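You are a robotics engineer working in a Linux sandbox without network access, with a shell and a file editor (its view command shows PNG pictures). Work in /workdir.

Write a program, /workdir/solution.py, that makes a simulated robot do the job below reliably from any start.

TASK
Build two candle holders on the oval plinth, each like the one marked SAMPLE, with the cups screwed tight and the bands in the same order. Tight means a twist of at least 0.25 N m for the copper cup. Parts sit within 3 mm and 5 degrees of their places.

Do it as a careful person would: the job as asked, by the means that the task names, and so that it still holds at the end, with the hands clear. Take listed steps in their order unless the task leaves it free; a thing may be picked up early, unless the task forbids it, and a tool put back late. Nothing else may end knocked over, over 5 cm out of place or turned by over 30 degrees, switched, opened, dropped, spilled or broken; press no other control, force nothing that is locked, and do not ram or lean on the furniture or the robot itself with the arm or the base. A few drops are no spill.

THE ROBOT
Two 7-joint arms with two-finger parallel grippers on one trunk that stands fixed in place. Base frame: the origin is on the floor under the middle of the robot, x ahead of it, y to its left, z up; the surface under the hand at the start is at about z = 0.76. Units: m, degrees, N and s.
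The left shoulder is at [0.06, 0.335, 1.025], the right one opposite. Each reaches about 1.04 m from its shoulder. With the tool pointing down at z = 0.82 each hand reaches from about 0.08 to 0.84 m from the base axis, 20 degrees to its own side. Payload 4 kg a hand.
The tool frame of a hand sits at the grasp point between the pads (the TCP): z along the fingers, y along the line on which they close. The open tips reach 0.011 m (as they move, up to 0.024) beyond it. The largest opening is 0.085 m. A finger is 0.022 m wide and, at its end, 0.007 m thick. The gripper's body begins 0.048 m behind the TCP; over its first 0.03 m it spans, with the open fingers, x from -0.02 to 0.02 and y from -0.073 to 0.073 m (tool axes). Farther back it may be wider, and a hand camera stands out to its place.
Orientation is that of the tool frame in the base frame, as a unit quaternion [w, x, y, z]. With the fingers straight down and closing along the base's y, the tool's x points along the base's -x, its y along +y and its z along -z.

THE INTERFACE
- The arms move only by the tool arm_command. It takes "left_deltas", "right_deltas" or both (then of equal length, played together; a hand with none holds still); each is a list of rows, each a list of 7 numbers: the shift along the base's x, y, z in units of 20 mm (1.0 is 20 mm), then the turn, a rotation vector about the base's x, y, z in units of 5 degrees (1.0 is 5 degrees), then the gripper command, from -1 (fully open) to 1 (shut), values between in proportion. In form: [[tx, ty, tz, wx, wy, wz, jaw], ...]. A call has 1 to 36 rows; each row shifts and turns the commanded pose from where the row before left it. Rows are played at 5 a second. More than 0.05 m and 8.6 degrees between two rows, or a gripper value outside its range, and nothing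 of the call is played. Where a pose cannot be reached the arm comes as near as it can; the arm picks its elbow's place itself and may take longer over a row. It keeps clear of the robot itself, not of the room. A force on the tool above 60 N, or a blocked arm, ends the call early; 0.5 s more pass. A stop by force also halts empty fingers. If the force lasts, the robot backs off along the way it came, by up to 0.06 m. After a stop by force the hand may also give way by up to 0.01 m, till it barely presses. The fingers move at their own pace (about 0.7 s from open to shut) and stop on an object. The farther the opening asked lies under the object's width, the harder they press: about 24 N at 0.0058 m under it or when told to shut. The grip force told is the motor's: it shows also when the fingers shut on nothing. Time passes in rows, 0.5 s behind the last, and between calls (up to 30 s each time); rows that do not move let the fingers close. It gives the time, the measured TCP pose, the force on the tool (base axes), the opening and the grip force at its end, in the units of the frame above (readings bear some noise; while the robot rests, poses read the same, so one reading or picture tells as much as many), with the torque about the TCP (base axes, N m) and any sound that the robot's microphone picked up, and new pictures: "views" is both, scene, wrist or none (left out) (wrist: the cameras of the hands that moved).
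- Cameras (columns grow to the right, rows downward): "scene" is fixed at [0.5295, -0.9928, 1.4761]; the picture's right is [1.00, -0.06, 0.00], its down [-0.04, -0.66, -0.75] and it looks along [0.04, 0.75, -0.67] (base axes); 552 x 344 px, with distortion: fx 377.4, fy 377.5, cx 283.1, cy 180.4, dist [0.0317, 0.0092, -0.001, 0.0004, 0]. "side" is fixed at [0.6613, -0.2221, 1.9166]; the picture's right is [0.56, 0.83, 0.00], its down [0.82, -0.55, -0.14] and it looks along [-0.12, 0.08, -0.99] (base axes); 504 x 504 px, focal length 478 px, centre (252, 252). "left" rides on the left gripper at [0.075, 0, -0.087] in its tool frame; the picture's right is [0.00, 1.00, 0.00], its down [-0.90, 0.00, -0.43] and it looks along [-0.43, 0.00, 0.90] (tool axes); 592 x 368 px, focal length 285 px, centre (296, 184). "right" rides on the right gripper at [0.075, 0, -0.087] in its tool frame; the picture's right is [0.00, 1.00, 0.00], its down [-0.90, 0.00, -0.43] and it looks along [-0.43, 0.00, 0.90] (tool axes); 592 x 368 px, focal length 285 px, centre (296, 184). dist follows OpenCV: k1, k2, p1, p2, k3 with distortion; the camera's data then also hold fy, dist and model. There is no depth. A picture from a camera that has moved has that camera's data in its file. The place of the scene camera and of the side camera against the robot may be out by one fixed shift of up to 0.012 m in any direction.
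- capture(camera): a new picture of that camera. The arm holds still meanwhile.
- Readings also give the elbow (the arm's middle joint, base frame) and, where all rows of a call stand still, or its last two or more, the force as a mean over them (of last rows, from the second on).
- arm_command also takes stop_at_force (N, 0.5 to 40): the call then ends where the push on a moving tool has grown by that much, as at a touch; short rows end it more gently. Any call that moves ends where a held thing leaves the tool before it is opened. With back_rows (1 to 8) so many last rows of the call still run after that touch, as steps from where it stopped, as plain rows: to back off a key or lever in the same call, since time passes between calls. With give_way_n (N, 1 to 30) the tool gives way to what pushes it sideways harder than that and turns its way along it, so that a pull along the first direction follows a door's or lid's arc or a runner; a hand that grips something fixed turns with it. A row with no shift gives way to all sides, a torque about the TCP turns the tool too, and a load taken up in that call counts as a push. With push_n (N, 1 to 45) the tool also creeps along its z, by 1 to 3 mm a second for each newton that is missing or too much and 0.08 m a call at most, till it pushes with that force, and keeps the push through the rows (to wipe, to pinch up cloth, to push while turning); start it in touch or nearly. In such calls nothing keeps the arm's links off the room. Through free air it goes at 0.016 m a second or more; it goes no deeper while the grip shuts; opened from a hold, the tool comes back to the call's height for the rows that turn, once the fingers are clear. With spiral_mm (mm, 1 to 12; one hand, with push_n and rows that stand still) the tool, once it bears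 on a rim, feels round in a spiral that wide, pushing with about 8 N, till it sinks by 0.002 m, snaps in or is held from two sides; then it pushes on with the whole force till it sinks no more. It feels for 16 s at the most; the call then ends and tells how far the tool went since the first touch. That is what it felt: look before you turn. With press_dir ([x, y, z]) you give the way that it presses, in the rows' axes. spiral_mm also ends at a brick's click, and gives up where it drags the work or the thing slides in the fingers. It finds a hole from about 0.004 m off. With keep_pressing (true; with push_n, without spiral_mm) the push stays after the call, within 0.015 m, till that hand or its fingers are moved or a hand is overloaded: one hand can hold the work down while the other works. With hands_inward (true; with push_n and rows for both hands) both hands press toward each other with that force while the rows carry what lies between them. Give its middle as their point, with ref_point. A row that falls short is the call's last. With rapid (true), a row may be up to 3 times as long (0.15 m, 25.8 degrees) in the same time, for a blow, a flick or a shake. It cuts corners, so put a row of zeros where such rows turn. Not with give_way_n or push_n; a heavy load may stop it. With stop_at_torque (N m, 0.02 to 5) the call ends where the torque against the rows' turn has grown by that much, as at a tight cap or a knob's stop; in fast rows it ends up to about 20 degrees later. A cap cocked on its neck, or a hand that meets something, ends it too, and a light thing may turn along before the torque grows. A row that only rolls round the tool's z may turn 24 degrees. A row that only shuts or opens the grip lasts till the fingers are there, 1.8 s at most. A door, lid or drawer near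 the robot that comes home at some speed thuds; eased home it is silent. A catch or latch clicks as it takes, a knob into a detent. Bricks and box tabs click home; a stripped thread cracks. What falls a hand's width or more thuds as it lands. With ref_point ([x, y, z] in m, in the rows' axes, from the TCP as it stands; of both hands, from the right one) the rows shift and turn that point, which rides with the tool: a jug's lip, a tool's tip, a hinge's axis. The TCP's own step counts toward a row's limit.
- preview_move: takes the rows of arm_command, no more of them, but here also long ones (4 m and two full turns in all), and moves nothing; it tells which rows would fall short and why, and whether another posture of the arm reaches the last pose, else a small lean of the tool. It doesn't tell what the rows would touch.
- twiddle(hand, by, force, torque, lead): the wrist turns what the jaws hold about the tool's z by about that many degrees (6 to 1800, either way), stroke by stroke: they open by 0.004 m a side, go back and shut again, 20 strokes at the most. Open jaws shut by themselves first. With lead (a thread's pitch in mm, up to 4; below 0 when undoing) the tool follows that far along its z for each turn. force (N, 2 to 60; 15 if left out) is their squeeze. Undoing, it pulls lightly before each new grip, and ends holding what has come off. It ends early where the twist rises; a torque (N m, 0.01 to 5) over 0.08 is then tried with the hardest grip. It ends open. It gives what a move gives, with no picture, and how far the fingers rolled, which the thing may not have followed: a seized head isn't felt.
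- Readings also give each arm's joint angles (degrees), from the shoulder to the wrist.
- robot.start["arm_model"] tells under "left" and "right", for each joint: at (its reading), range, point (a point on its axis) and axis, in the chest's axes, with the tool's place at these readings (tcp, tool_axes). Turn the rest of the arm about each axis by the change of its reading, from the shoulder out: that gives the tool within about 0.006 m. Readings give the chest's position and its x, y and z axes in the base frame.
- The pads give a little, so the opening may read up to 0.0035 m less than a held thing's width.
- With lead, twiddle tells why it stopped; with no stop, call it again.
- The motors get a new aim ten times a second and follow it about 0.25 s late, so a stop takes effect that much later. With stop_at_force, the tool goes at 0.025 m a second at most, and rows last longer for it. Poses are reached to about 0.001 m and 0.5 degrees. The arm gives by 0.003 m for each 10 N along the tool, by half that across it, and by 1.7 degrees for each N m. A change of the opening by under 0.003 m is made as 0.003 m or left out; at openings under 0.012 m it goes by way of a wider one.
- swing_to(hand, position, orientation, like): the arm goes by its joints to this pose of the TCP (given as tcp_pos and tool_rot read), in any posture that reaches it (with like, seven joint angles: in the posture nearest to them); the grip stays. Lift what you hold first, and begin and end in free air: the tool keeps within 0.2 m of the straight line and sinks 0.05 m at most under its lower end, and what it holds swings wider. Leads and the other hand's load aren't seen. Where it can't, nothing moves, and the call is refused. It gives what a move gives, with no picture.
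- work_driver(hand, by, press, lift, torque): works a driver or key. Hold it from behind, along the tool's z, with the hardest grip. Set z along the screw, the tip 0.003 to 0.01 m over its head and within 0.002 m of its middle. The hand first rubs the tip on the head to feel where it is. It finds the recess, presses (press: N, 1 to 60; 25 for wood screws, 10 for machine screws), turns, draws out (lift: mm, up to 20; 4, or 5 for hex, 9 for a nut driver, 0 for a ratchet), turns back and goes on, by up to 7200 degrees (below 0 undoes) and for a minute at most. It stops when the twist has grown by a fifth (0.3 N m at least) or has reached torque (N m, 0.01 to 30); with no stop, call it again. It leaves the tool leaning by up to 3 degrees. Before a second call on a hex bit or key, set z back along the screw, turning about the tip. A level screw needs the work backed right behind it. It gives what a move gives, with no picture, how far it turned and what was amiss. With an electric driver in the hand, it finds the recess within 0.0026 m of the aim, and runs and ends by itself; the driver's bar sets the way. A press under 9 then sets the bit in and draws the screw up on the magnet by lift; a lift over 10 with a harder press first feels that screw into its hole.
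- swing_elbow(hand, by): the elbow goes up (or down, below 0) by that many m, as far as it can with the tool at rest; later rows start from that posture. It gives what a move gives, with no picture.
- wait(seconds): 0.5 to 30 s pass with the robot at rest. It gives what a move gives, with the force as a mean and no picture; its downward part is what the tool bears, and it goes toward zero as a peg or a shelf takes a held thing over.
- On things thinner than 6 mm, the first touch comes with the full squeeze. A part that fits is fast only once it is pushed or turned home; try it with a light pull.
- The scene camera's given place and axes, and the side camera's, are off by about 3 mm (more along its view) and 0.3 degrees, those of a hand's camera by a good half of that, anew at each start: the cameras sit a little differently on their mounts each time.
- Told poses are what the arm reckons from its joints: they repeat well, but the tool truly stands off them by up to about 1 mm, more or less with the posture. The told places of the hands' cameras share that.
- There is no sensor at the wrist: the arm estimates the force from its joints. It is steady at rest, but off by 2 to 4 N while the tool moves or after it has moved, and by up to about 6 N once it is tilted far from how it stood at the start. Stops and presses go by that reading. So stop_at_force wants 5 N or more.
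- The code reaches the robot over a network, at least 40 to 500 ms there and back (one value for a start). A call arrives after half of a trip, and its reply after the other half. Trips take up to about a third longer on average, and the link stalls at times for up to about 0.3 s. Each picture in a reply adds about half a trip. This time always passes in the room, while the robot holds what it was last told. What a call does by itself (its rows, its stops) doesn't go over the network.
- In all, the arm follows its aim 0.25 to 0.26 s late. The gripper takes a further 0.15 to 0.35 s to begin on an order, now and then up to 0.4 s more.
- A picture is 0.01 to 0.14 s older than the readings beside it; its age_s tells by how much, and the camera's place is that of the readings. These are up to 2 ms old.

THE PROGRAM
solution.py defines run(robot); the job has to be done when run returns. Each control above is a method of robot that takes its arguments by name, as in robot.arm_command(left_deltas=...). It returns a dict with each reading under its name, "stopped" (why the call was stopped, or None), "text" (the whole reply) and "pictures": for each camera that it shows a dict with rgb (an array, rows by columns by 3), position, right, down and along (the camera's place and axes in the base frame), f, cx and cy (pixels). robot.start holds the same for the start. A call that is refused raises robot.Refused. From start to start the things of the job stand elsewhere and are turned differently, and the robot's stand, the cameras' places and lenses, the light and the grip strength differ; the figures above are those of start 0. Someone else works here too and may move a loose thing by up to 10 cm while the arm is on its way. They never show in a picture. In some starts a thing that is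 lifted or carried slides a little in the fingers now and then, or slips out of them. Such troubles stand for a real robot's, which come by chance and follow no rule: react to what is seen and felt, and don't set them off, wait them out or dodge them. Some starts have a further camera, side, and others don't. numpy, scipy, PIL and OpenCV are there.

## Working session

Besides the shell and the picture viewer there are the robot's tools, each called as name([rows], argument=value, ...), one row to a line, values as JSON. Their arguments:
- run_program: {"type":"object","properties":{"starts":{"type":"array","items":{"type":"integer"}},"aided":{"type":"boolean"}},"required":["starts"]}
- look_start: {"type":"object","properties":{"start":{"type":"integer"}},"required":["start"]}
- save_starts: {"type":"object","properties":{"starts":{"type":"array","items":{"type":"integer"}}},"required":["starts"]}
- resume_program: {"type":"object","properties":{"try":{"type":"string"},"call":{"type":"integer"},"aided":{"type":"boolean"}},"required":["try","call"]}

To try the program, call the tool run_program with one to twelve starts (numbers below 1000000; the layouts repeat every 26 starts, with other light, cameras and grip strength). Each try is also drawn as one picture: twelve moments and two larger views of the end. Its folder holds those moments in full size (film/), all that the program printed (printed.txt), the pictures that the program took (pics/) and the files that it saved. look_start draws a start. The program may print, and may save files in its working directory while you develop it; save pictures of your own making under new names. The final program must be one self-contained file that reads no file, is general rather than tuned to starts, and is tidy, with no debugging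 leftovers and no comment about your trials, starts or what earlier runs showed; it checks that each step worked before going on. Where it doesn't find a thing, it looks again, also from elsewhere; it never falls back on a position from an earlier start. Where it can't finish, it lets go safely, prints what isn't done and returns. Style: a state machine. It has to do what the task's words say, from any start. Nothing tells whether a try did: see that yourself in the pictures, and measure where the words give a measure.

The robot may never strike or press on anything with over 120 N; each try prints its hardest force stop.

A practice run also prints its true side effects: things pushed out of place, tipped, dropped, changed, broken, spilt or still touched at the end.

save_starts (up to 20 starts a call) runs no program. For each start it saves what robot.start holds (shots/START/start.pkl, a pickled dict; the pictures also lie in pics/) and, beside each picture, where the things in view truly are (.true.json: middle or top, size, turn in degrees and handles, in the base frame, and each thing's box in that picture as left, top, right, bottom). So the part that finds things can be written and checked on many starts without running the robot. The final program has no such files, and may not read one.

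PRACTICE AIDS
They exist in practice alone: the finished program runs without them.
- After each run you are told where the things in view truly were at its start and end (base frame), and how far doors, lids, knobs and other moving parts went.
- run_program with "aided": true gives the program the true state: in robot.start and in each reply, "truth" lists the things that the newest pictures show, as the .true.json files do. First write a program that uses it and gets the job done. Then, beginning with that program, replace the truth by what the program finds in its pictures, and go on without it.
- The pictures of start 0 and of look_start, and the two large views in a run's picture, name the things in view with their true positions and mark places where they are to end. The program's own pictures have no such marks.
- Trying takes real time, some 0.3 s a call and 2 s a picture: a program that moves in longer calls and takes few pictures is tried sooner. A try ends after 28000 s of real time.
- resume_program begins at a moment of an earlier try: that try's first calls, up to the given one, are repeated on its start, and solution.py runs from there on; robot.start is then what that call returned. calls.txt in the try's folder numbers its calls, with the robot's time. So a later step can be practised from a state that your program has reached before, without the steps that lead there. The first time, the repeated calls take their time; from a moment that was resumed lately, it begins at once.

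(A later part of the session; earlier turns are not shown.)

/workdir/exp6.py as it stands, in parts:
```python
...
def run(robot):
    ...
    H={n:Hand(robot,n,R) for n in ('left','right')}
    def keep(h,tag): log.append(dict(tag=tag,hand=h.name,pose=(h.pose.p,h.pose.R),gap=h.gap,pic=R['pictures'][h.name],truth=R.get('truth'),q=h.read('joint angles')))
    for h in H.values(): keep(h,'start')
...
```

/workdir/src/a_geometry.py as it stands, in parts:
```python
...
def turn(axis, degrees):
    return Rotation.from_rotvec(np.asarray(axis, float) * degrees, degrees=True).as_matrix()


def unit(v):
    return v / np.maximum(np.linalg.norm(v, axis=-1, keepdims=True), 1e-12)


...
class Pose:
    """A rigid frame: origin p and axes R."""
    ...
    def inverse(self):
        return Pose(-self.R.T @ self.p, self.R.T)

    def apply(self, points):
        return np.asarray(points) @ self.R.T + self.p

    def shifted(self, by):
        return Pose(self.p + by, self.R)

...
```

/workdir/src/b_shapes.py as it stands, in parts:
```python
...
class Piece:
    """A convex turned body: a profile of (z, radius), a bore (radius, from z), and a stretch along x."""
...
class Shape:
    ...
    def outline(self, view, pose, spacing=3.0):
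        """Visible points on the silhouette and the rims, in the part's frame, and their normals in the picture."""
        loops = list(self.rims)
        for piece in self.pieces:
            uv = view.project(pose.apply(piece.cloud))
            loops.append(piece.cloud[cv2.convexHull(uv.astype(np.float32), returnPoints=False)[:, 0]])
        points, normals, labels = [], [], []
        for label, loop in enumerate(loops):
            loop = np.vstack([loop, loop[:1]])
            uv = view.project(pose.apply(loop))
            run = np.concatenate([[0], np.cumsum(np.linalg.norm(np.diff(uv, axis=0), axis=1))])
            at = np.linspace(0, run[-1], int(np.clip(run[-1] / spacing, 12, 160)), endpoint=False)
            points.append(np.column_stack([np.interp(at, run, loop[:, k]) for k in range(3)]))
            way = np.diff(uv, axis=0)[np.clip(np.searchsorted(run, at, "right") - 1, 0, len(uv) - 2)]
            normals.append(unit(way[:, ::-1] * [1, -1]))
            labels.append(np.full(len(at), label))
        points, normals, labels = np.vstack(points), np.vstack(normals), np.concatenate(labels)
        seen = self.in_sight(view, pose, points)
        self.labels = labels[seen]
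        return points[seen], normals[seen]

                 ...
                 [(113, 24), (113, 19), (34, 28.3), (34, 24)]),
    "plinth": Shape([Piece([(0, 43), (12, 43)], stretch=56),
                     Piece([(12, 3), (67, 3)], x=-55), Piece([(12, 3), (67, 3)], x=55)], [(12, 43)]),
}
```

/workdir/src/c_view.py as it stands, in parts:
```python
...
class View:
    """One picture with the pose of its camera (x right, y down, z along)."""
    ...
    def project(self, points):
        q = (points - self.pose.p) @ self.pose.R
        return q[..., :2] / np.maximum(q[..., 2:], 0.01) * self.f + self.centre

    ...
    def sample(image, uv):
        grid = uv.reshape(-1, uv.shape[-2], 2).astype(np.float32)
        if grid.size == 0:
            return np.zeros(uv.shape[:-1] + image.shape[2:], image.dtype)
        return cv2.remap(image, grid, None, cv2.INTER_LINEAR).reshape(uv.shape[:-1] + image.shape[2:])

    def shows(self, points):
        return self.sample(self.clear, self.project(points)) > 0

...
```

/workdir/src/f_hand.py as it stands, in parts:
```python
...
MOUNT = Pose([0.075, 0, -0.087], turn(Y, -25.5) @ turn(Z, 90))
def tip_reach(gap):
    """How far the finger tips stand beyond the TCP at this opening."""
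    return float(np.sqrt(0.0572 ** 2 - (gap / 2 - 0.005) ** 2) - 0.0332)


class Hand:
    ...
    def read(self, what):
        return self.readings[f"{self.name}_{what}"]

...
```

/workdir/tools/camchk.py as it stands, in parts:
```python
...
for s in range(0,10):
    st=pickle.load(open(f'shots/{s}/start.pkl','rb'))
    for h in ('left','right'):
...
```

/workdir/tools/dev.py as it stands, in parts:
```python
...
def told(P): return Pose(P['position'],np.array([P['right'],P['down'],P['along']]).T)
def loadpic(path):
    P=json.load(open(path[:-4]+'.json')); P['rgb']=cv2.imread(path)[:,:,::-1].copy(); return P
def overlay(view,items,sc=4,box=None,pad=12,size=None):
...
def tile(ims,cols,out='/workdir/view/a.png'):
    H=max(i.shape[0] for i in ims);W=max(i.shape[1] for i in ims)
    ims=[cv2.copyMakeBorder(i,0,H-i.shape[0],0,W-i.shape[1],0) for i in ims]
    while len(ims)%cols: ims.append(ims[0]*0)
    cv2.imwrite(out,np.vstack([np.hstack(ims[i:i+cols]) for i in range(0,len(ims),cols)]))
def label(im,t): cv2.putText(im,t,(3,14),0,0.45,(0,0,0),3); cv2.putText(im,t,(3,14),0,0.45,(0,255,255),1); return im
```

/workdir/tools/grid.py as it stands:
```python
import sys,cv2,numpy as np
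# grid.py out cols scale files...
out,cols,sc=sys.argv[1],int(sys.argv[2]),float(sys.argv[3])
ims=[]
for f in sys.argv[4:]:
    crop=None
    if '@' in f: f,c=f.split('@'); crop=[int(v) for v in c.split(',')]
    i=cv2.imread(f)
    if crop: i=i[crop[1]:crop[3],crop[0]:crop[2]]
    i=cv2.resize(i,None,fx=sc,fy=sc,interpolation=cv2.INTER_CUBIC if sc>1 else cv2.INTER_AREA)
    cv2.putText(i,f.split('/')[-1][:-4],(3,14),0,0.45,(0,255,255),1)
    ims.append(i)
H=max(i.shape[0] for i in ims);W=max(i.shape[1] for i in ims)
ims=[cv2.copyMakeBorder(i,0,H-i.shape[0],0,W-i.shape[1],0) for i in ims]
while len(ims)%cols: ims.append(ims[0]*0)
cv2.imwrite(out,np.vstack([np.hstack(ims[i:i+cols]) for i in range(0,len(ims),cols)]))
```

View /workdir/view/a.png

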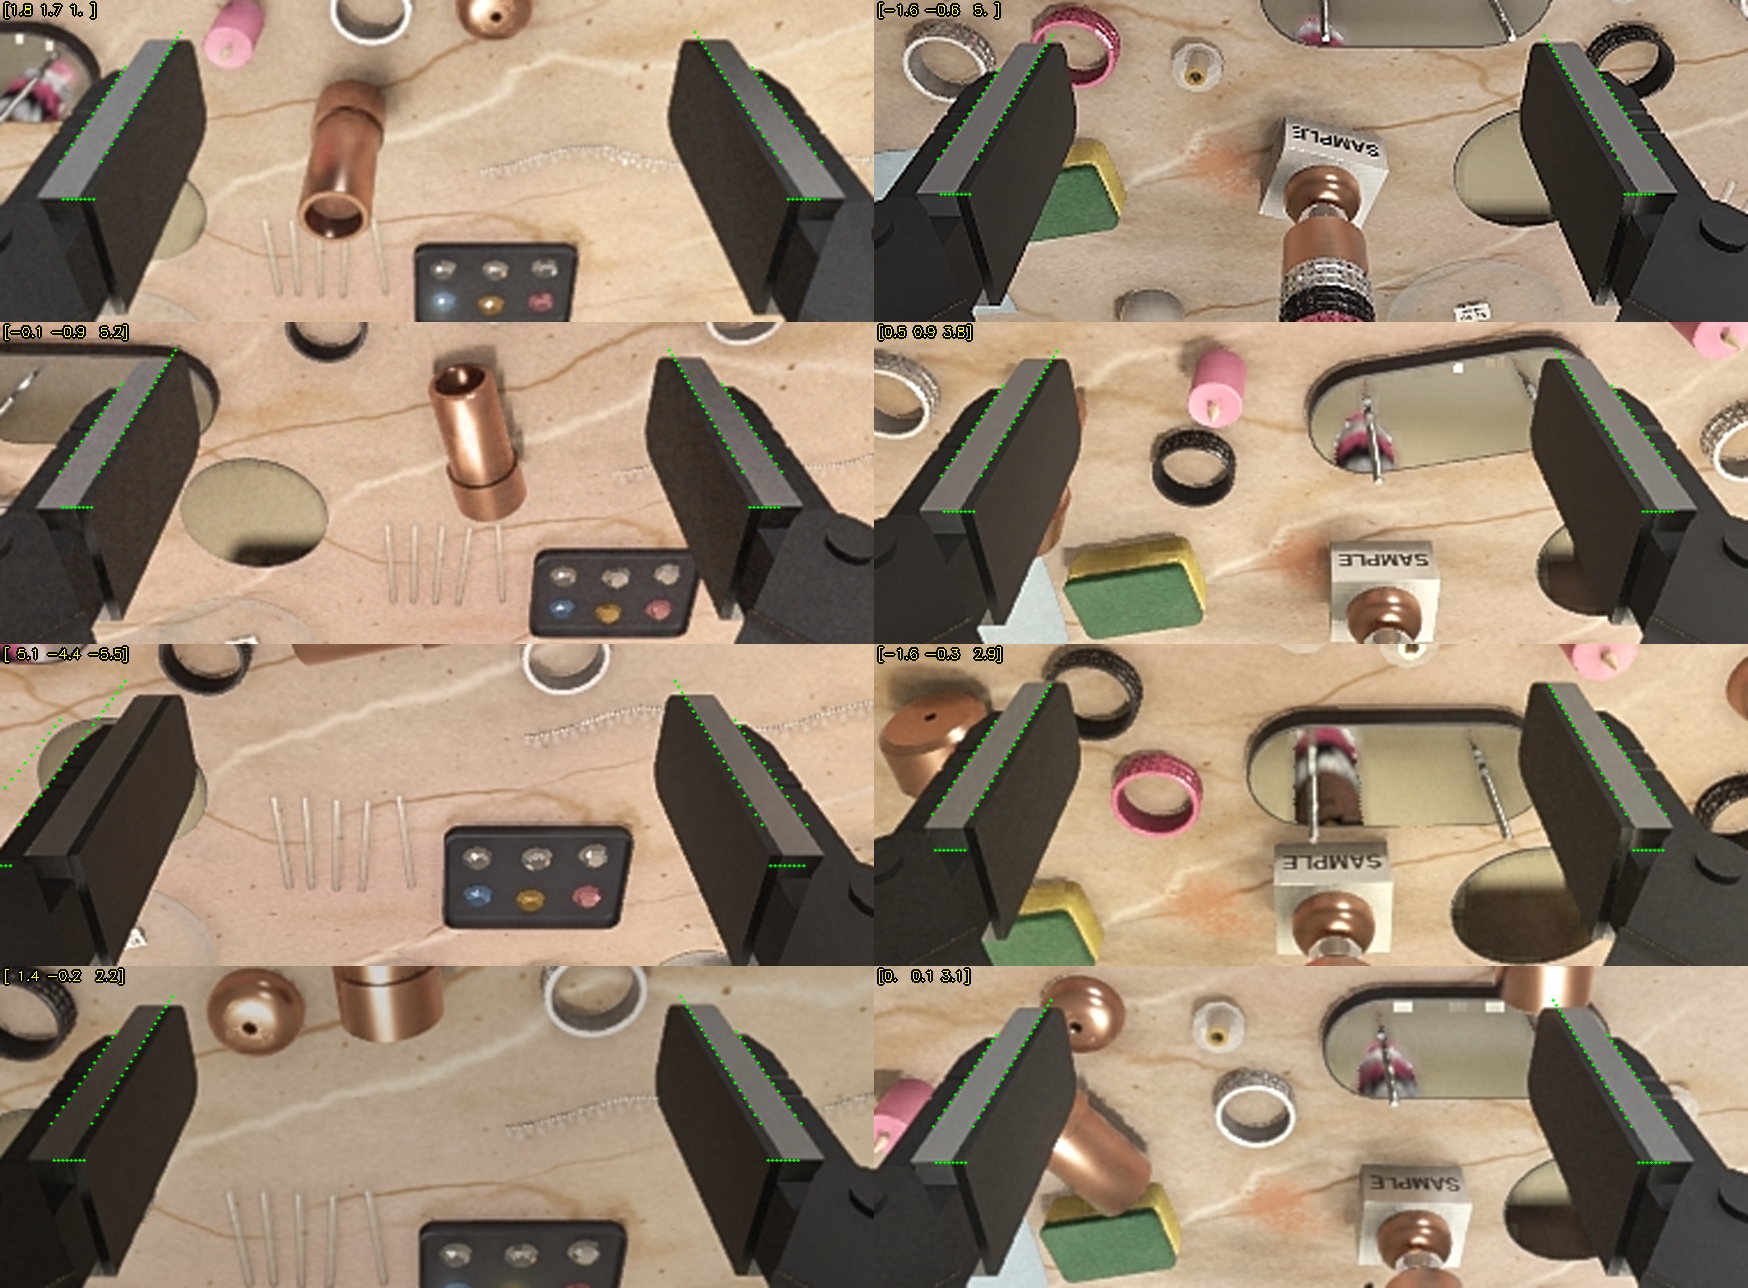

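```bash
cd /workdir && cat > /tmp/cal.py <<'E'
exec(open('/workdir/tools/dev.py').read())
pics=[]
for s in range(26):
    S=pickle.load(open(f'shots/{s}/start.pkl','rb'))
    for n in ('left','right'): pics.append((s,n,[S['pictures'][n]]))
for s in (1,2,4,13,17,19,21,24):
    L=pickle.load(open(f'runs/012_start{s}/log.pkl','rb'))
    for n in ('left','right'): pics.append((s,n,[e['pic'] for e in L if e['hand']==n and e['tag']=='survey']))
SEG=[[(11,43.8,-24),(11,43.8,4),(0,1,0),16],
     [(11,49.1,-24),(11,49.1,-6),(0,-1,0),10],
     [(-11,42.5,-22),(-11,42.5,4),(-1,0,0),12],
     [(-6,42.5,11),(6,42.5,11),(0,0,1),8],
     [(11,43,8.5),(11,47,8.5),(0,0,1),10]]
SEG=[[np.array(a,float) for a in s] for s in SEG]
def edges():
    E=[]
    for sg in (1,-1):
        for a,b,d,n in SEG:
            t=np.linspace(0,1,int(n))[:,None]; E.append(((a+t*(b-a))*[1,sg,1]/1000,np.tile(d*[1,sg,1],(int(n),1))))
    return E
def prep(P):
    v=View(P,MOUNT); g=cv2.GaussianBlur(P['rgb'].astype(np.float32).mean(2),(0,0),0.8); return v,g
def score(VG,E,shifts,w=1.):
    pts=np.vstack([e[0] for e in E]); d=np.vstack([e[1] for e in E]); t=0
    v=VG[0][0]
    tang=np.vstack([np.tile(unit(v.project(e[0][-1])-v.project(e[0][0])),(len(e[0]),1)) for e in E]); nrm=tang[:,::-1]*[1,-1]
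    nrm*=np.sign(((v.project(pts+d*1e-4)-v.project(pts))*nrm).sum(1))[:,None]
    uv=v.project(pts+shifts[:,None])
    for v,g in VG:
        a=v.sample(g,uv+nrm*w); b=v.sample(g,uv-nrm*w)
        t=t+(np.sign(a-b)*np.sqrt(np.abs(a-b))).mean(1)
    return t/len(VG)
def grid(r,n): return np.stack(np.meshgrid(*[np.linspace(-r,r,n)]*3,indexing='ij'),-1).reshape(-1,3)
def solve(VG,E):
    c=np.zeros(3)
    for r,n,w in ((0.007,19,2),(0.001,11,1),(0.0002,7,1)):
        G_=c+grid(r,n); s=score(VG,E,G_,w); c=G_[s.argmax()]
    return c,s.max()
V=[[prep(P) for P in p[2]] for p in pics]
for it in range(3):
    E=edges(); R=[solve(vg,E) for vg in V]; C=np.array([r[0] for r in R])
    print('mean',C[:52].mean(0)*1000,'sd',C[:52].std(0)*1000,'score',np.mean([r[1] for r in R]),np.min([r[1] for r in R]))
    out=[]
    for k in range(5):
        o=np.linspace(-0.003,0.003,121); t=np.zeros(121)
        for vg,c in zip(V,C):
            for e in (E[k],E[k+5]): t+=score(vg,[e],c+o[:,None]*e[1][0])
        out.append(o[t.argmax()]*1000)
        if it<2:
            for j in (0,1): SEG[k][j]+=out[-1]*SEG[k][2]
    print(np.array(out))
print([s[:2] for s in SEG])
for i in range(52,68): print(pics[i][:2],np.round(C[i]*1000,1),np.round(C[pics[i][0]*2+(pics[i][1]=='right')]*1000-C[i]*1000,1))
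ims=[]
for k in (0,28,42,53,56,67):
    v,g=V[k][0]; im=cv2.resize(pics[k][2][0]['rgb'][210:350,110:490,::-1],None,fx=2.3,fy=2.3,interpolation=cv2.INTER_CUBIC)
    for e in E:
        for p in v.project(e[0]+C[k]): cv2.circle(im,tuple(np.round(((p-[110,210]+0.5)*2.3-0.5)*16).astype(int)),16,(0,255,0),-1,cv2.LINE_AA,4)
    ims.append(label(im,str(np.round(C[k]*1000,1))))
tile(ims,2)
E
python3 /tmp/cal.py
```

```text
mean [ 0.1504  0.2252 -0.7047] sd [1.4323 1.1169 1.8844] score 7.2268424 5.8992114
[ 0.1   0.05 -0.2   0.65 -0.35]
mean [ 0.1603  0.2329 -0.7188] sd [1.4365 1.1174 1.902 ] score 7.430532 6.1920047
[0.   0.   0.   0.05 0.  ]
mean [ 0.1628  0.2342 -0.735 ] sd [1.438  1.1147 1.9022] score 7.4310455 6.1978345
[0. 0. 0. 0. 0.]
[[array([ 11. ,  43.9, -24. ]), array([11. , 43.9,  4. ])], [array([ 11.  ,  49.05, -24.  ]), array([11.  , 49.05, -6.  ])], [array([-10.8,  42.5, -22. ]), array([-10.8,  42.5,   4. ])], [array([-6. , 42.5, 11.7]), array([ 6. , 42.5, 11.7])], [array([11.  , 43.  ,  8.15]), array([11.  , 47.  ,  8.15])]]
(1, 'left') [-1.4  1.1  0.3] [ 0.1  0.1 -0.4]
(1, 'right') [-1.2  0.4  1.6] [0.  0.1 0. ]
(2, 'left') [-3.8 -0.1  2.4] [ 0.1  0.1 -0.1]
(2, 'right') [-1.7  1.2 -3.2] [ 0.   0.1 -0.6]
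(4, 'left') [-2.   0.6  1.4] [ 0.1  0.  -0.2]
(4, 'right') [ 0.7 -0.1 -0.4] [ 0.1  0.  -0.2]
(13, 'left') [-0.3 -0.1  1.7] [ 0.1  0.  -0.1]
(13, 'right') [-1.  -2.7 -1.4] [ 0.1  0.  -0.1]
(17, 'left') [ 0.6 -0.1  2.4] [ 0.1  0.1 -0.1]
(17, 'right') [-1.6 -0.4  2.1] [-0.1  0.  -0.4]
(19, 'left') [-0.8  1.1 -1.4] [ 0.   0.  -0.2]
(19, 'right') [ 0.9 -0.8 -3.6] [ 0.1  0.1 -0.1]
(21, 'left') [ 1.3 -0.2 -2.4] [0.  0.  0.1]
(21, 'right') [ 0.   0.6 -1.4] [ 0.   0.  -0.2]
(24, 'left') [ 1.4 -1.  -0.6] [ 0.1  0.  -0.4]
(24, 'right') [-0.1  0.1 -1.4] [-0.1  0.   0. ]
```

View /workdir/view/a.png

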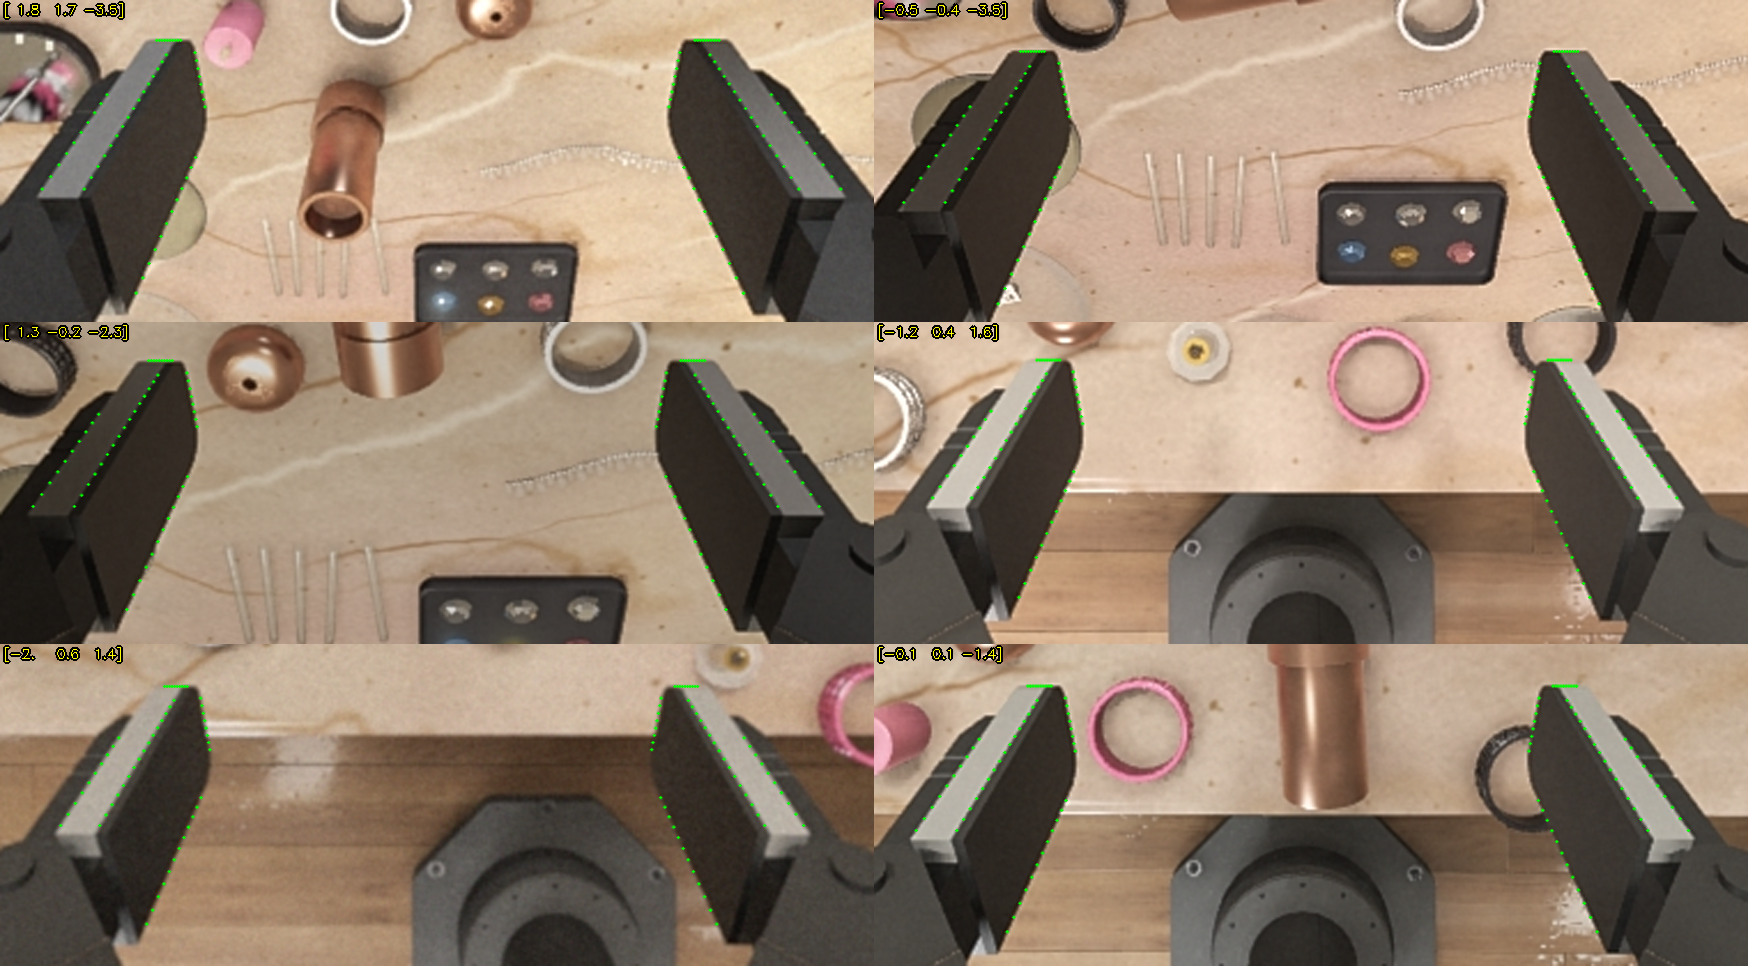

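```bash
cd /workdir && python3 - <<'E'
import re
s=open('src/b_shapes.py').read()
s=s.replace("points, normals, labels = [], [], []\n        for label, loop in enumerate(loops):","points, normals = [], []\n        for loop in loops:")
s=s.replace("            labels.append(np.full(len(at), label))\n","")
s=s.replace("points, normals, labels = np.vstack(points), np.vstack(normals), np.concatenate(labels)","points, normals = np.vstack(points), np.vstack(normals)")
s=s.replace("        self.labels = labels[seen]\n","")
s=s.replace('''Piece([(0, 43), (12, 43)], stretch=56),
                     Piece([(12, 3), (67, 3)], x=-55), Piece([(12, 3), (67, 3)], x=55)], [(12, 43)])''','''Piece([(0, 43), (16, 43)], stretch=56),
                     Piece([(16, 3), (67, 3)], x=-55), Piece([(16, 3), (67, 3)], x=55)], [(16, 43)])''')
open('src/b_shapes.py','w').write(s)
E
cat > src/d_calibrate.py <<'E'


# ---------------------------------------------------------------- the hand camera's true place

MOUNT = Pose([0.075, 0, -0.087], turn(Y, -25.5) @ turn(Z, 90))

# Edges of an open finger's pad in the tool frame (mm): from, to, the way to the brighter side.
PAD_EDGES = [((11, 43.9, -24), (11, 43.9, 4), Y), ((11, 49.05, -24), (11, 49.05, -6), -Y),
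             ((-10.8, 42.5, -22), (-10.8, 42.5, 4), -X), ((-6, 42.5, 11), (6, 42.5, 11), Z),
             ((11, 43, 7.45), (11, 47, 7.45), Z)]


def lattice(reach, n, dimensions):
    return np.stack(np.meshgrid(*[np.linspace(-reach, reach, n)] * dimensions), -1).reshape(-1, dimensions)


def find_mount(pictures):
    """The camera's pose in the tool frame, from where these pictures show the open fingers."""
    view = View(pictures[0], MOUNT)
    greys = [cv2.GaussianBlur(picture["rgb"].mean(axis=2, dtype=np.float32), (0, 0), 0.8) for picture in pictures]
    points, normals = [], []
    for first, last, bright in PAD_EDGES:
        for mirror in ([1, 1, 1], [1, -1, 1]):
            line = np.linspace(first, last, 12) * mirror / 1000
            uv = view.project(line)
            normal = unit(uv[-1] - uv[0])[::-1] * [1, -1]
            points += list(line)
            normals += [normal * np.sign((view.project(line[0] + bright * mirror / 1000) - uv[0]) @ normal)] * 12
    shift = np.zeros(3)
    for reach, n, width in ((0.008, 21, 2), (0.001, 11, 1), (0.0002, 7, 1)):
        shifts = shift + lattice(reach, n, 3)
        uv, step = view.project(np.array(points) + shifts[:, None]), width * np.array(normals)
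        rises = np.hstack([view.sample(grey, uv + step) - view.sample(grey, uv - step) for grey in greys])
        shift = shifts[np.argmax((np.sign(rises) * np.sqrt(np.abs(rises))).sum(axis=1))]
    return MOUNT.shifted(-shift)
E
sed -i '/^MOUNT = /d' src/f_hand.py
cat >> tools/dev.py <<'E'
def boxcorners(x,y,z): return np.array([[a,b,c] for a in x for b in y for c in z])/1000
def covers(T,gap):
    g=gap*500; t=tip_reach(gap)*1000
    return [T.apply(np.vstack([boxcorners((-11,11),(s*g,s*(g+8)),(t-37,t)),boxcorners((-14,14),(s*g,s*(g+18)),(t-45,t-12))])) for s in (1,-1)]+[T.apply(boxcorners((-19,19),(s*10,s*73),(-60,t-41))) for s in (1,-1)]
def survey(s,run='012',tags=('survey',)):
    L=pickle.load(open(f'/workdir/runs/{run}_start{s}/log.pkl','rb'))
    M={n:find_mount([e['pic'] for e in L if e['hand']==n and e['tag']=='survey']) for n in ('left','right')}
    V=[View(e['pic'],Pose(*e['pose'])*M[e['hand']],covers(Pose(*e['pose']),e['gap'])) for e in L if e['tag'] in tags]
    T={}
    for e in L:
        for t in e['truth'] or []: T[(t['name'],tuple(np.round(t['centre'],2)))]=t
    return V,list(T.values())
E
cat > /tmp/t.py <<'E'
exec(open('/workdir/tools/dev.py').read())
V,T=survey(1)
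print(len(T)); print(T[0]); print([t for t in T if 'cup' in t['name'] or 'ample' in t['name'] or 'holder' in t['name']])
print(set(t['name'] for t in T))
E
python3 /tmp/t.py
```

```text
16
{'name': 'oval plinth', 'centre': [0.64, -0.095, 0.794], 'size': [0.198, 0.086, 0.067], 'yaw': -90.0, 'tilt': 0, 'foot_top_z': [0.76, 0.827]}
[{'name': 'copper cup', 'centre': [0.718, 0.164, 0.787], 'size': [0.057, 0.057, 0.113], 'yaw': 67.0, 'tilt': 93, 'foot_top_z': [0.756, 0.819]}]
{'oval plinth', 'crystal bead', 'copper cup', 'pink rhinestone band', 'silver rhinestone band', 'pink flameless candle', 'black rhinestone band', 'domed foot'}
```

```bash
cd /workdir && cat > /tmp/col.py <<'E'
exec(open('/workdir/tools/dev.py').read())
import matplotlib; matplotlib.use('Agg'); import matplotlib.pyplot as plt
E
python3 /tmp/col.py; cat > /tmp/col.py <<'E'
exec(open('/workdir/tools/dev.py').read())
D={}
def ring(r,z,n=24): a=np.arange(n)*2*np.pi/n; return np.c_[r*np.cos(a),r*np.sin(a),np.full(n,z)]/1000
for s in (1,2,4,13,17,19,21,24):
    V,T=survey(s)
    print(s,[np.median(v.rgb[:220].reshape(-1,3),0).astype(int).tolist() for v in V])
    for v in V:
        t=np.log(v.rgb+10); t-=np.median(t[:220].reshape(-1,3),0)
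        F=np.dstack([t[...,0]-t[...,1],t[...,1]-t[...,2],t.mean(2)])
        D.setdefault('all',[]).append(F[:220:9,::9].reshape(-1,3))
        for th in T:
            k=th['name'].split()[-1]
            if th['tilt']>10:
                P=np.array(th['centre'])+lattice(0.015,5,3)
                if v.shows(P).all(): D.setdefault('cup',[]).append(v.sample(F,v.project(P)))
                continue
            p=Pose([*th['centre'][:2],0.76],turn(Z,th['yaw']))
            if not v.shows(p.apply(SHAPES[k].cloud)).all(): continue
            p,sup=fit(SHAPES[k],[v],p,[0.002,0.002,0.0005,0,0,0])
            if k=='band': P=ring(26.8,18); k=th['name'].split()[0]
            elif k=='foot': P=np.vstack([ring(20,14),ring(12,18)])
            elif k=='candle': P=ring(12,38)
            elif k=='bead': P=ring(6,22)
            elif k=='cup': P=ring(21.5,113); k='cuprim'
            else: P=ring(30,16)
            D.setdefault(k,[]).append(v.sample(F,v.project(p.apply(P))))
ims=[]
for k,d in D.items():
    med=np.array([np.median(x,0) for x in d]); d=np.vstack(d)
    print(k,len(med),'median of each: min',med.min(0).round(2),'max',med.max(0).round(2),' pixel 5/95',np.percentile(d,5,0).round(2),np.percentile(d,95,0).round(2))
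    row=[]
    for (i,j,rj) in ((0,1,(-0.7,0.7)),(0,2,(-2,0.6))):
        H=np.histogram2d(d[:,j],d[:,i],bins=(110,110),range=(rj,(-0.4,1.0)))[0][::-1]
        im=cv2.applyColorMap((np.log1p(H)/np.log1p(H).max()*255).astype(np.uint8),cv2.COLORMAP_INFERNO); im=cv2.resize(im,None,fx=2.5,fy=2.5,interpolation=0)
        for x in np.arange(-0.2,1,0.2): im[:,int((x+0.4)/1.4*275)]=(160 if abs(x)<1e-6 else 60)
        for y in np.arange(-1.8,0.6,0.2):
            if rj[0]<y<rj[1]: im[int(275-(y-rj[0])/(rj[1]-rj[0])*275),:]=(160 if abs(y)<1e-6 else 60)
        ims.append(label(im,k+(' a-b' if j==1 else ' a-L')))
tile(ims,6)
E
python3 /tmp/col.py
```

```text
1 [[212, 192, 173], [202, 182, 163], [213, 186, 160], [207, 180, 154], [196, 173, 146]]
2 [[206, 184, 165], [220, 197, 175], [186, 166, 147], [174, 155, 136], [162, 144, 124]]
4 [[199, 174, 150], [196, 174, 150], [188, 165, 144], [198, 174, 150], [184, 160, 133]]
13 [[215, 192, 165], [217, 195, 167], [231, 199, 169], [215, 188, 157], [192, 169, 139]]
17 [[209, 185, 161], [204, 180, 154], [197, 171, 137], [203, 176, 141], [194, 167, 131]]
19 [[187, 172, 152], [175, 161, 141], [197, 174, 152], [184, 164, 141], [177, 156, 132]]
21 [[192, 169, 144], [199, 175, 148], [184, 171, 149], [188, 178, 154], [173, 165, 142]]
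24 [[204, 185, 163], [186, 168, 147], [189, 168, 144], [179, 159, 136], [173, 157, 132]]
all 40 median of each: min [-0.01 -0.02 -0.  ] max [0.04 0.02 0.01]  pixel 5/95 [-0.09 -0.11 -0.74] [0.18 0.13 0.17]
foot 41 median of each: min [-0.05 -0.05 -0.67] max [0.21 0.12 0.19]  pixel 5/95 [-0.09 -0.1  -0.7 ] [0.23 0.13 0.3 ]
black 42 median of each: min [-0.07 -0.09 -0.98] max [ 0.04 -0.01 -0.23]  pixel 5/95 [-0.07 -0.1  -0.97] [ 0.03 -0.01 -0.23]
silver 59 median of each: min [-0.12 -0.16  0.1 ] max [-0.07 -0.08  0.42]  pixel 5/95 [-0.11 -0.14  0.14] [-0.07 -0.08  0.36]
candle 39 median of each: min [ 0.08 -0.24  0.05] max [ 0.24 -0.18  0.28]  pixel 5/95 [ 0.08 -0.24  0.05] [ 0.23 -0.17  0.27]
bead 46 median of each: min [-0.12 -0.14 -0.44] max [0.09 0.26 0.41]  pixel 5/95 [-0.12 -0.1  -0.4 ] [0.08 0.27 0.32]
cup 20 median of each: min [ 0.09  0.03 -0.55] max [ 0.2   0.11 -0.05]  pixel 5/95 [-0.07 -0.08 -0.67] [0.25 0.13 0.26]
plinth 20 median of each: min [-0.12 -0.13 -0.37] max [-0.04  0.01  0.35]  pixel 5/95 [-0.12 -0.13 -0.37] [-0.04  0.01  0.35]
pink 35 median of each: min [ 0.06 -0.28 -0.12] max [ 0.38 -0.21  0.25]  pixel 5/95 [ 0.07 -0.28 -0.12] [ 0.38 -0.21  0.25]Traceback (most recent call last):
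  File "/tmp/col.py", line 2, in <module>
    import matplotlib; matplotlib.use('Agg'); import matplotlib.pyplot as plt
    ^^^^^^^^^^^^^^^^^
ModuleNotFoundError: No module named 'matplotlib'
```

View /workdir/view/a.png

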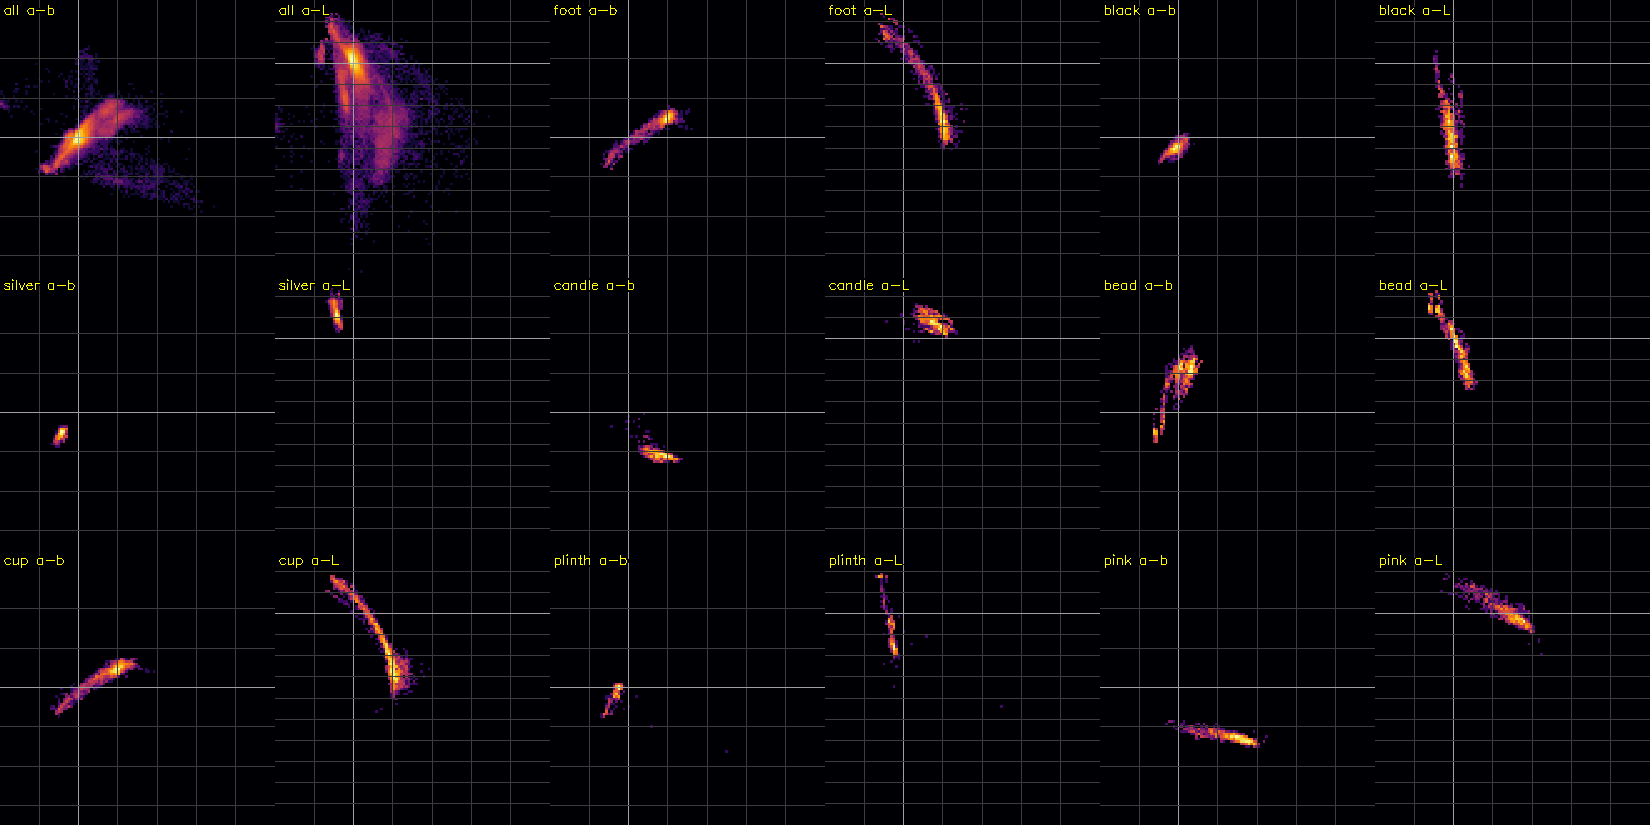

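```bash
cd /workdir && ls runs/004_start0/pics/*.png runs/006_start0/pics/*.png runs/008_start0/pics/*.png| tr '\n' ' ' | sed 's#runs/##g;s#_start0/pics##g'; python3 tools/grid.py view/a.png 3 1 $(ls runs/004_start0/pics/*right.png | tail -n +2 | head -12)
```

```text
004/000_left.png 004/000_right.png 004/000_scene.png 004/000_side.png 004/003_right.png 004/005_right.png 004/008_right.png 004/010_right.png 004/012_right.png 004/015_right.png 004/017_right.png 004/020_right.png 004/022_right.png 004/025_left.png 004/027_left.png 004/029_left.png 006/000_left.png 006/000_right.png 006/000_scene.png 006/000_side.png 006/002_right.png 006/008_right.png 006/012_right.png 006/015_right.png 006/018_right.png 006/021_right.png 006/027_right.png 006/031_right.png 006/033_right.png 006/037_right.png 006/041_left.png 006/047_left.png 006/051_left.png 006/053_left.png 006/053_scene.png 006/055_left.png 006/055_scene.png 006/057_left.png 006/057_scene.png 006/059_left.png 006/059_scene.png 008/043_left.png 008/049_left.png 008/059_right.png 008/065_right.png 008/069_right.png 008/071_right.png 008/071_scene.png 008/074_right.png 008/074_scene.png 008/077_right.png 008/077_scene.png 008/080_right.png 008/080_scene.png 
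```

View /workdir/view/a.png

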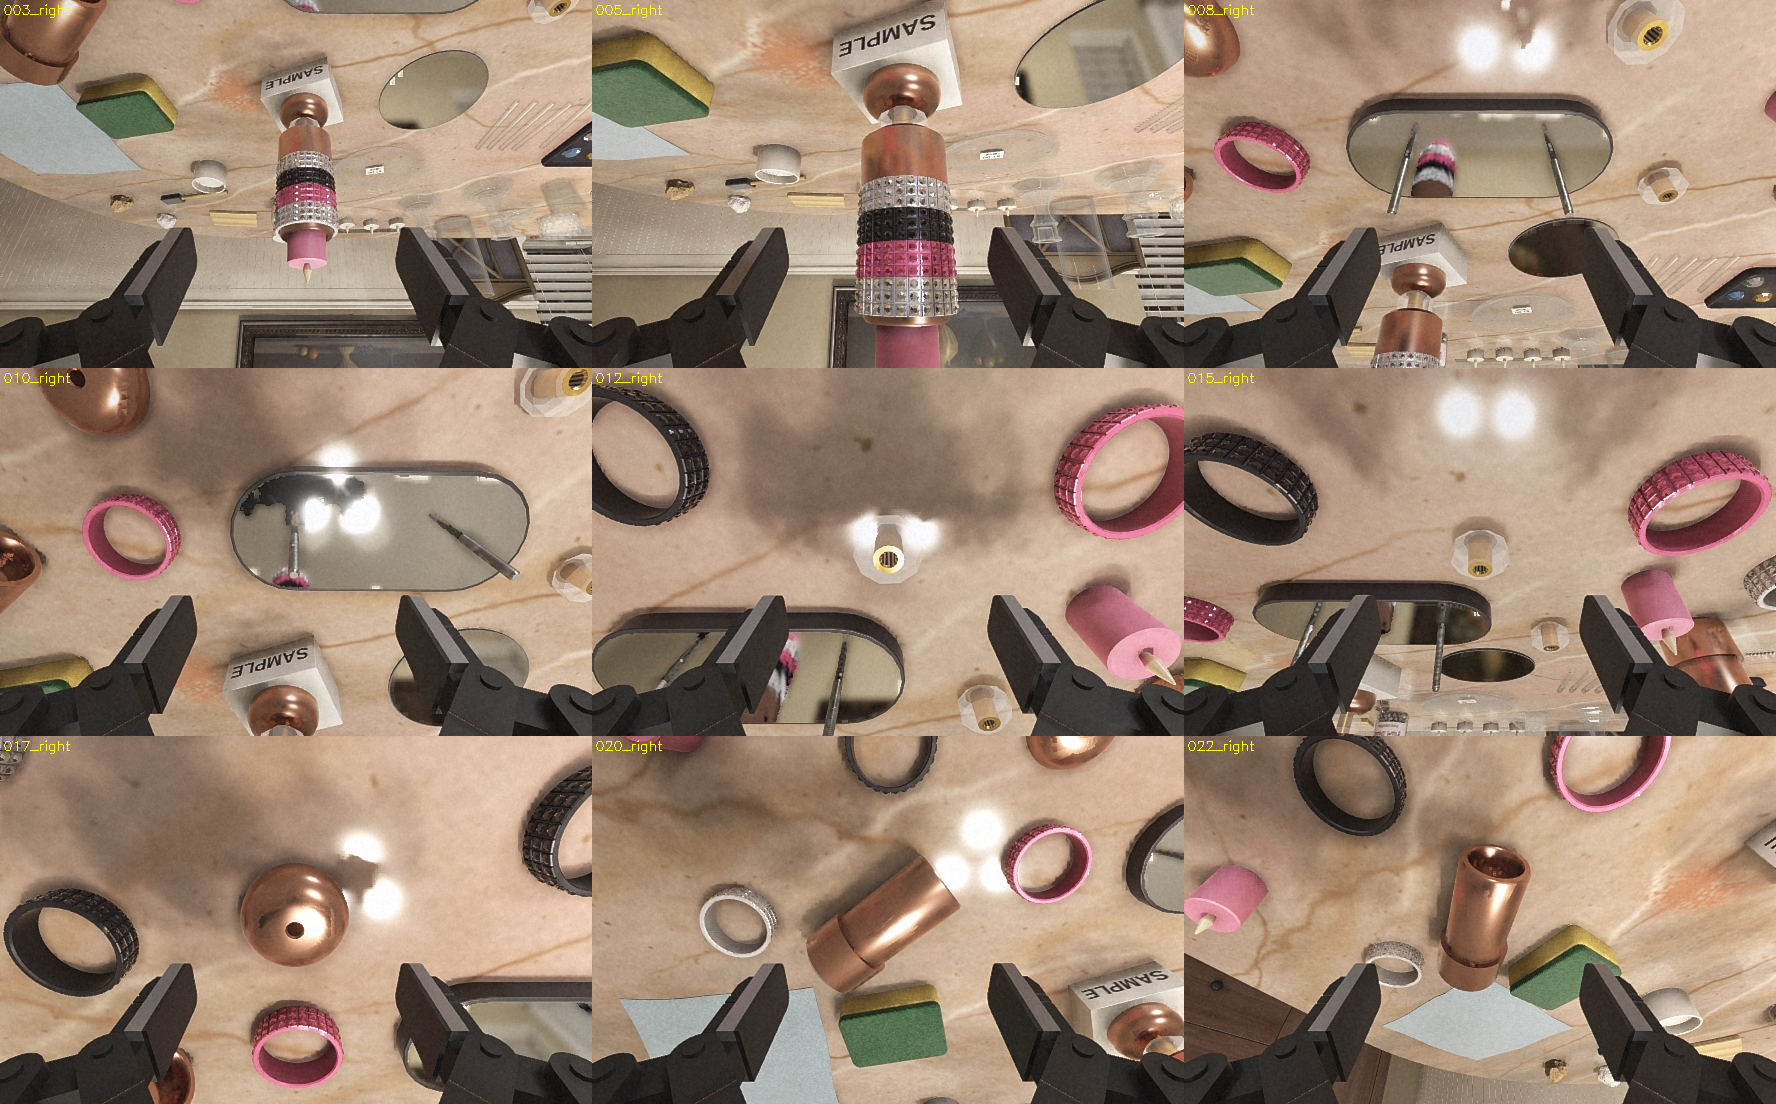

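```bash
cd /workdir && cat >> tools/dev.py <<'E'
def oldview(path,cache={}):
    P=loadpic(path); n=path[:-4].split('_')[-1]; d=os.path.dirname(path)
    if n not in cache: cache[n]=find_mount([loadpic(f'/workdir/runs/004_start0/pics/000_{n}.png')])
    T=told(P)*MOUNT.inverse()
    return View(P,T*cache[n],covers(T,0.085))
E
cat > /tmp/d1.py <<'E'
exec(open('/workdir/tools/dev.py').read())
R='runs/004_start0/pics/'
ims=[]
def show(k,xy,files,yaw=0,R0=None,z=0.76,slack=[0.004,0.004,0.001,0,0,0]):
    V=[oldview(R+f+'.png') for f in files]
    p=Pose([*xy,z],turn(Z,yaw) if R0 is None else R0)
    for v in V:
        q,s=fit(SHAPES[k],[v],p,slack,(10,7,5,3,2,2)); print(k,(q.p-p.p)*1000,round(s,2))
        ims.append(overlay(v,[(SHAPES[k],q)],size=440,pad=14))
show('bead',(0.568,-0.087),['012_right','015_right','008_right'])
show('foot',(0.567,-0.345),['017_right'])
show('band',(0.661,-0.343),['017_right','010_right'])
show('band',(0.531,0.025),['015_right'])
show('band',(0.581,-0.463),['017_right'])
show('candle',(0.614,0.039),['012_right','015_right'])
show('plinth',(0.658,-0.176),['008_right','010_right'],90,slack=[0.004,0.004,0.001,0,0,2])
tile(ims,4)
E
python3 /tmp/d1.py
```

```text
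bead [-0.9504  0.4711  0.1446] 0.92
bead [ 0.2834  1.1569 -0.1126] 0.91
bead [-0.685   0.5698 -0.2503] 0.92
foot [-0.5241 -0.9716  2.2768] 0.73
band [-1.1184 -0.346  -0.2549] 0.55
band [-0.3786  0.2942  0.7082] 0.81
band [ 2.7574  4.1915 -4.9562] 0.58
band [-0.3455 -1.1987  0.1183] 0.7
candle [-1.1681  1.92    0.2718] 0.91
candle [-0.5909  2.4802  1.1106] 0.87
plinth [-0.0549  0.4748 -0.5467] 0.81
plinth [-0.9304  0.0676 -0.6489] 0.77
```

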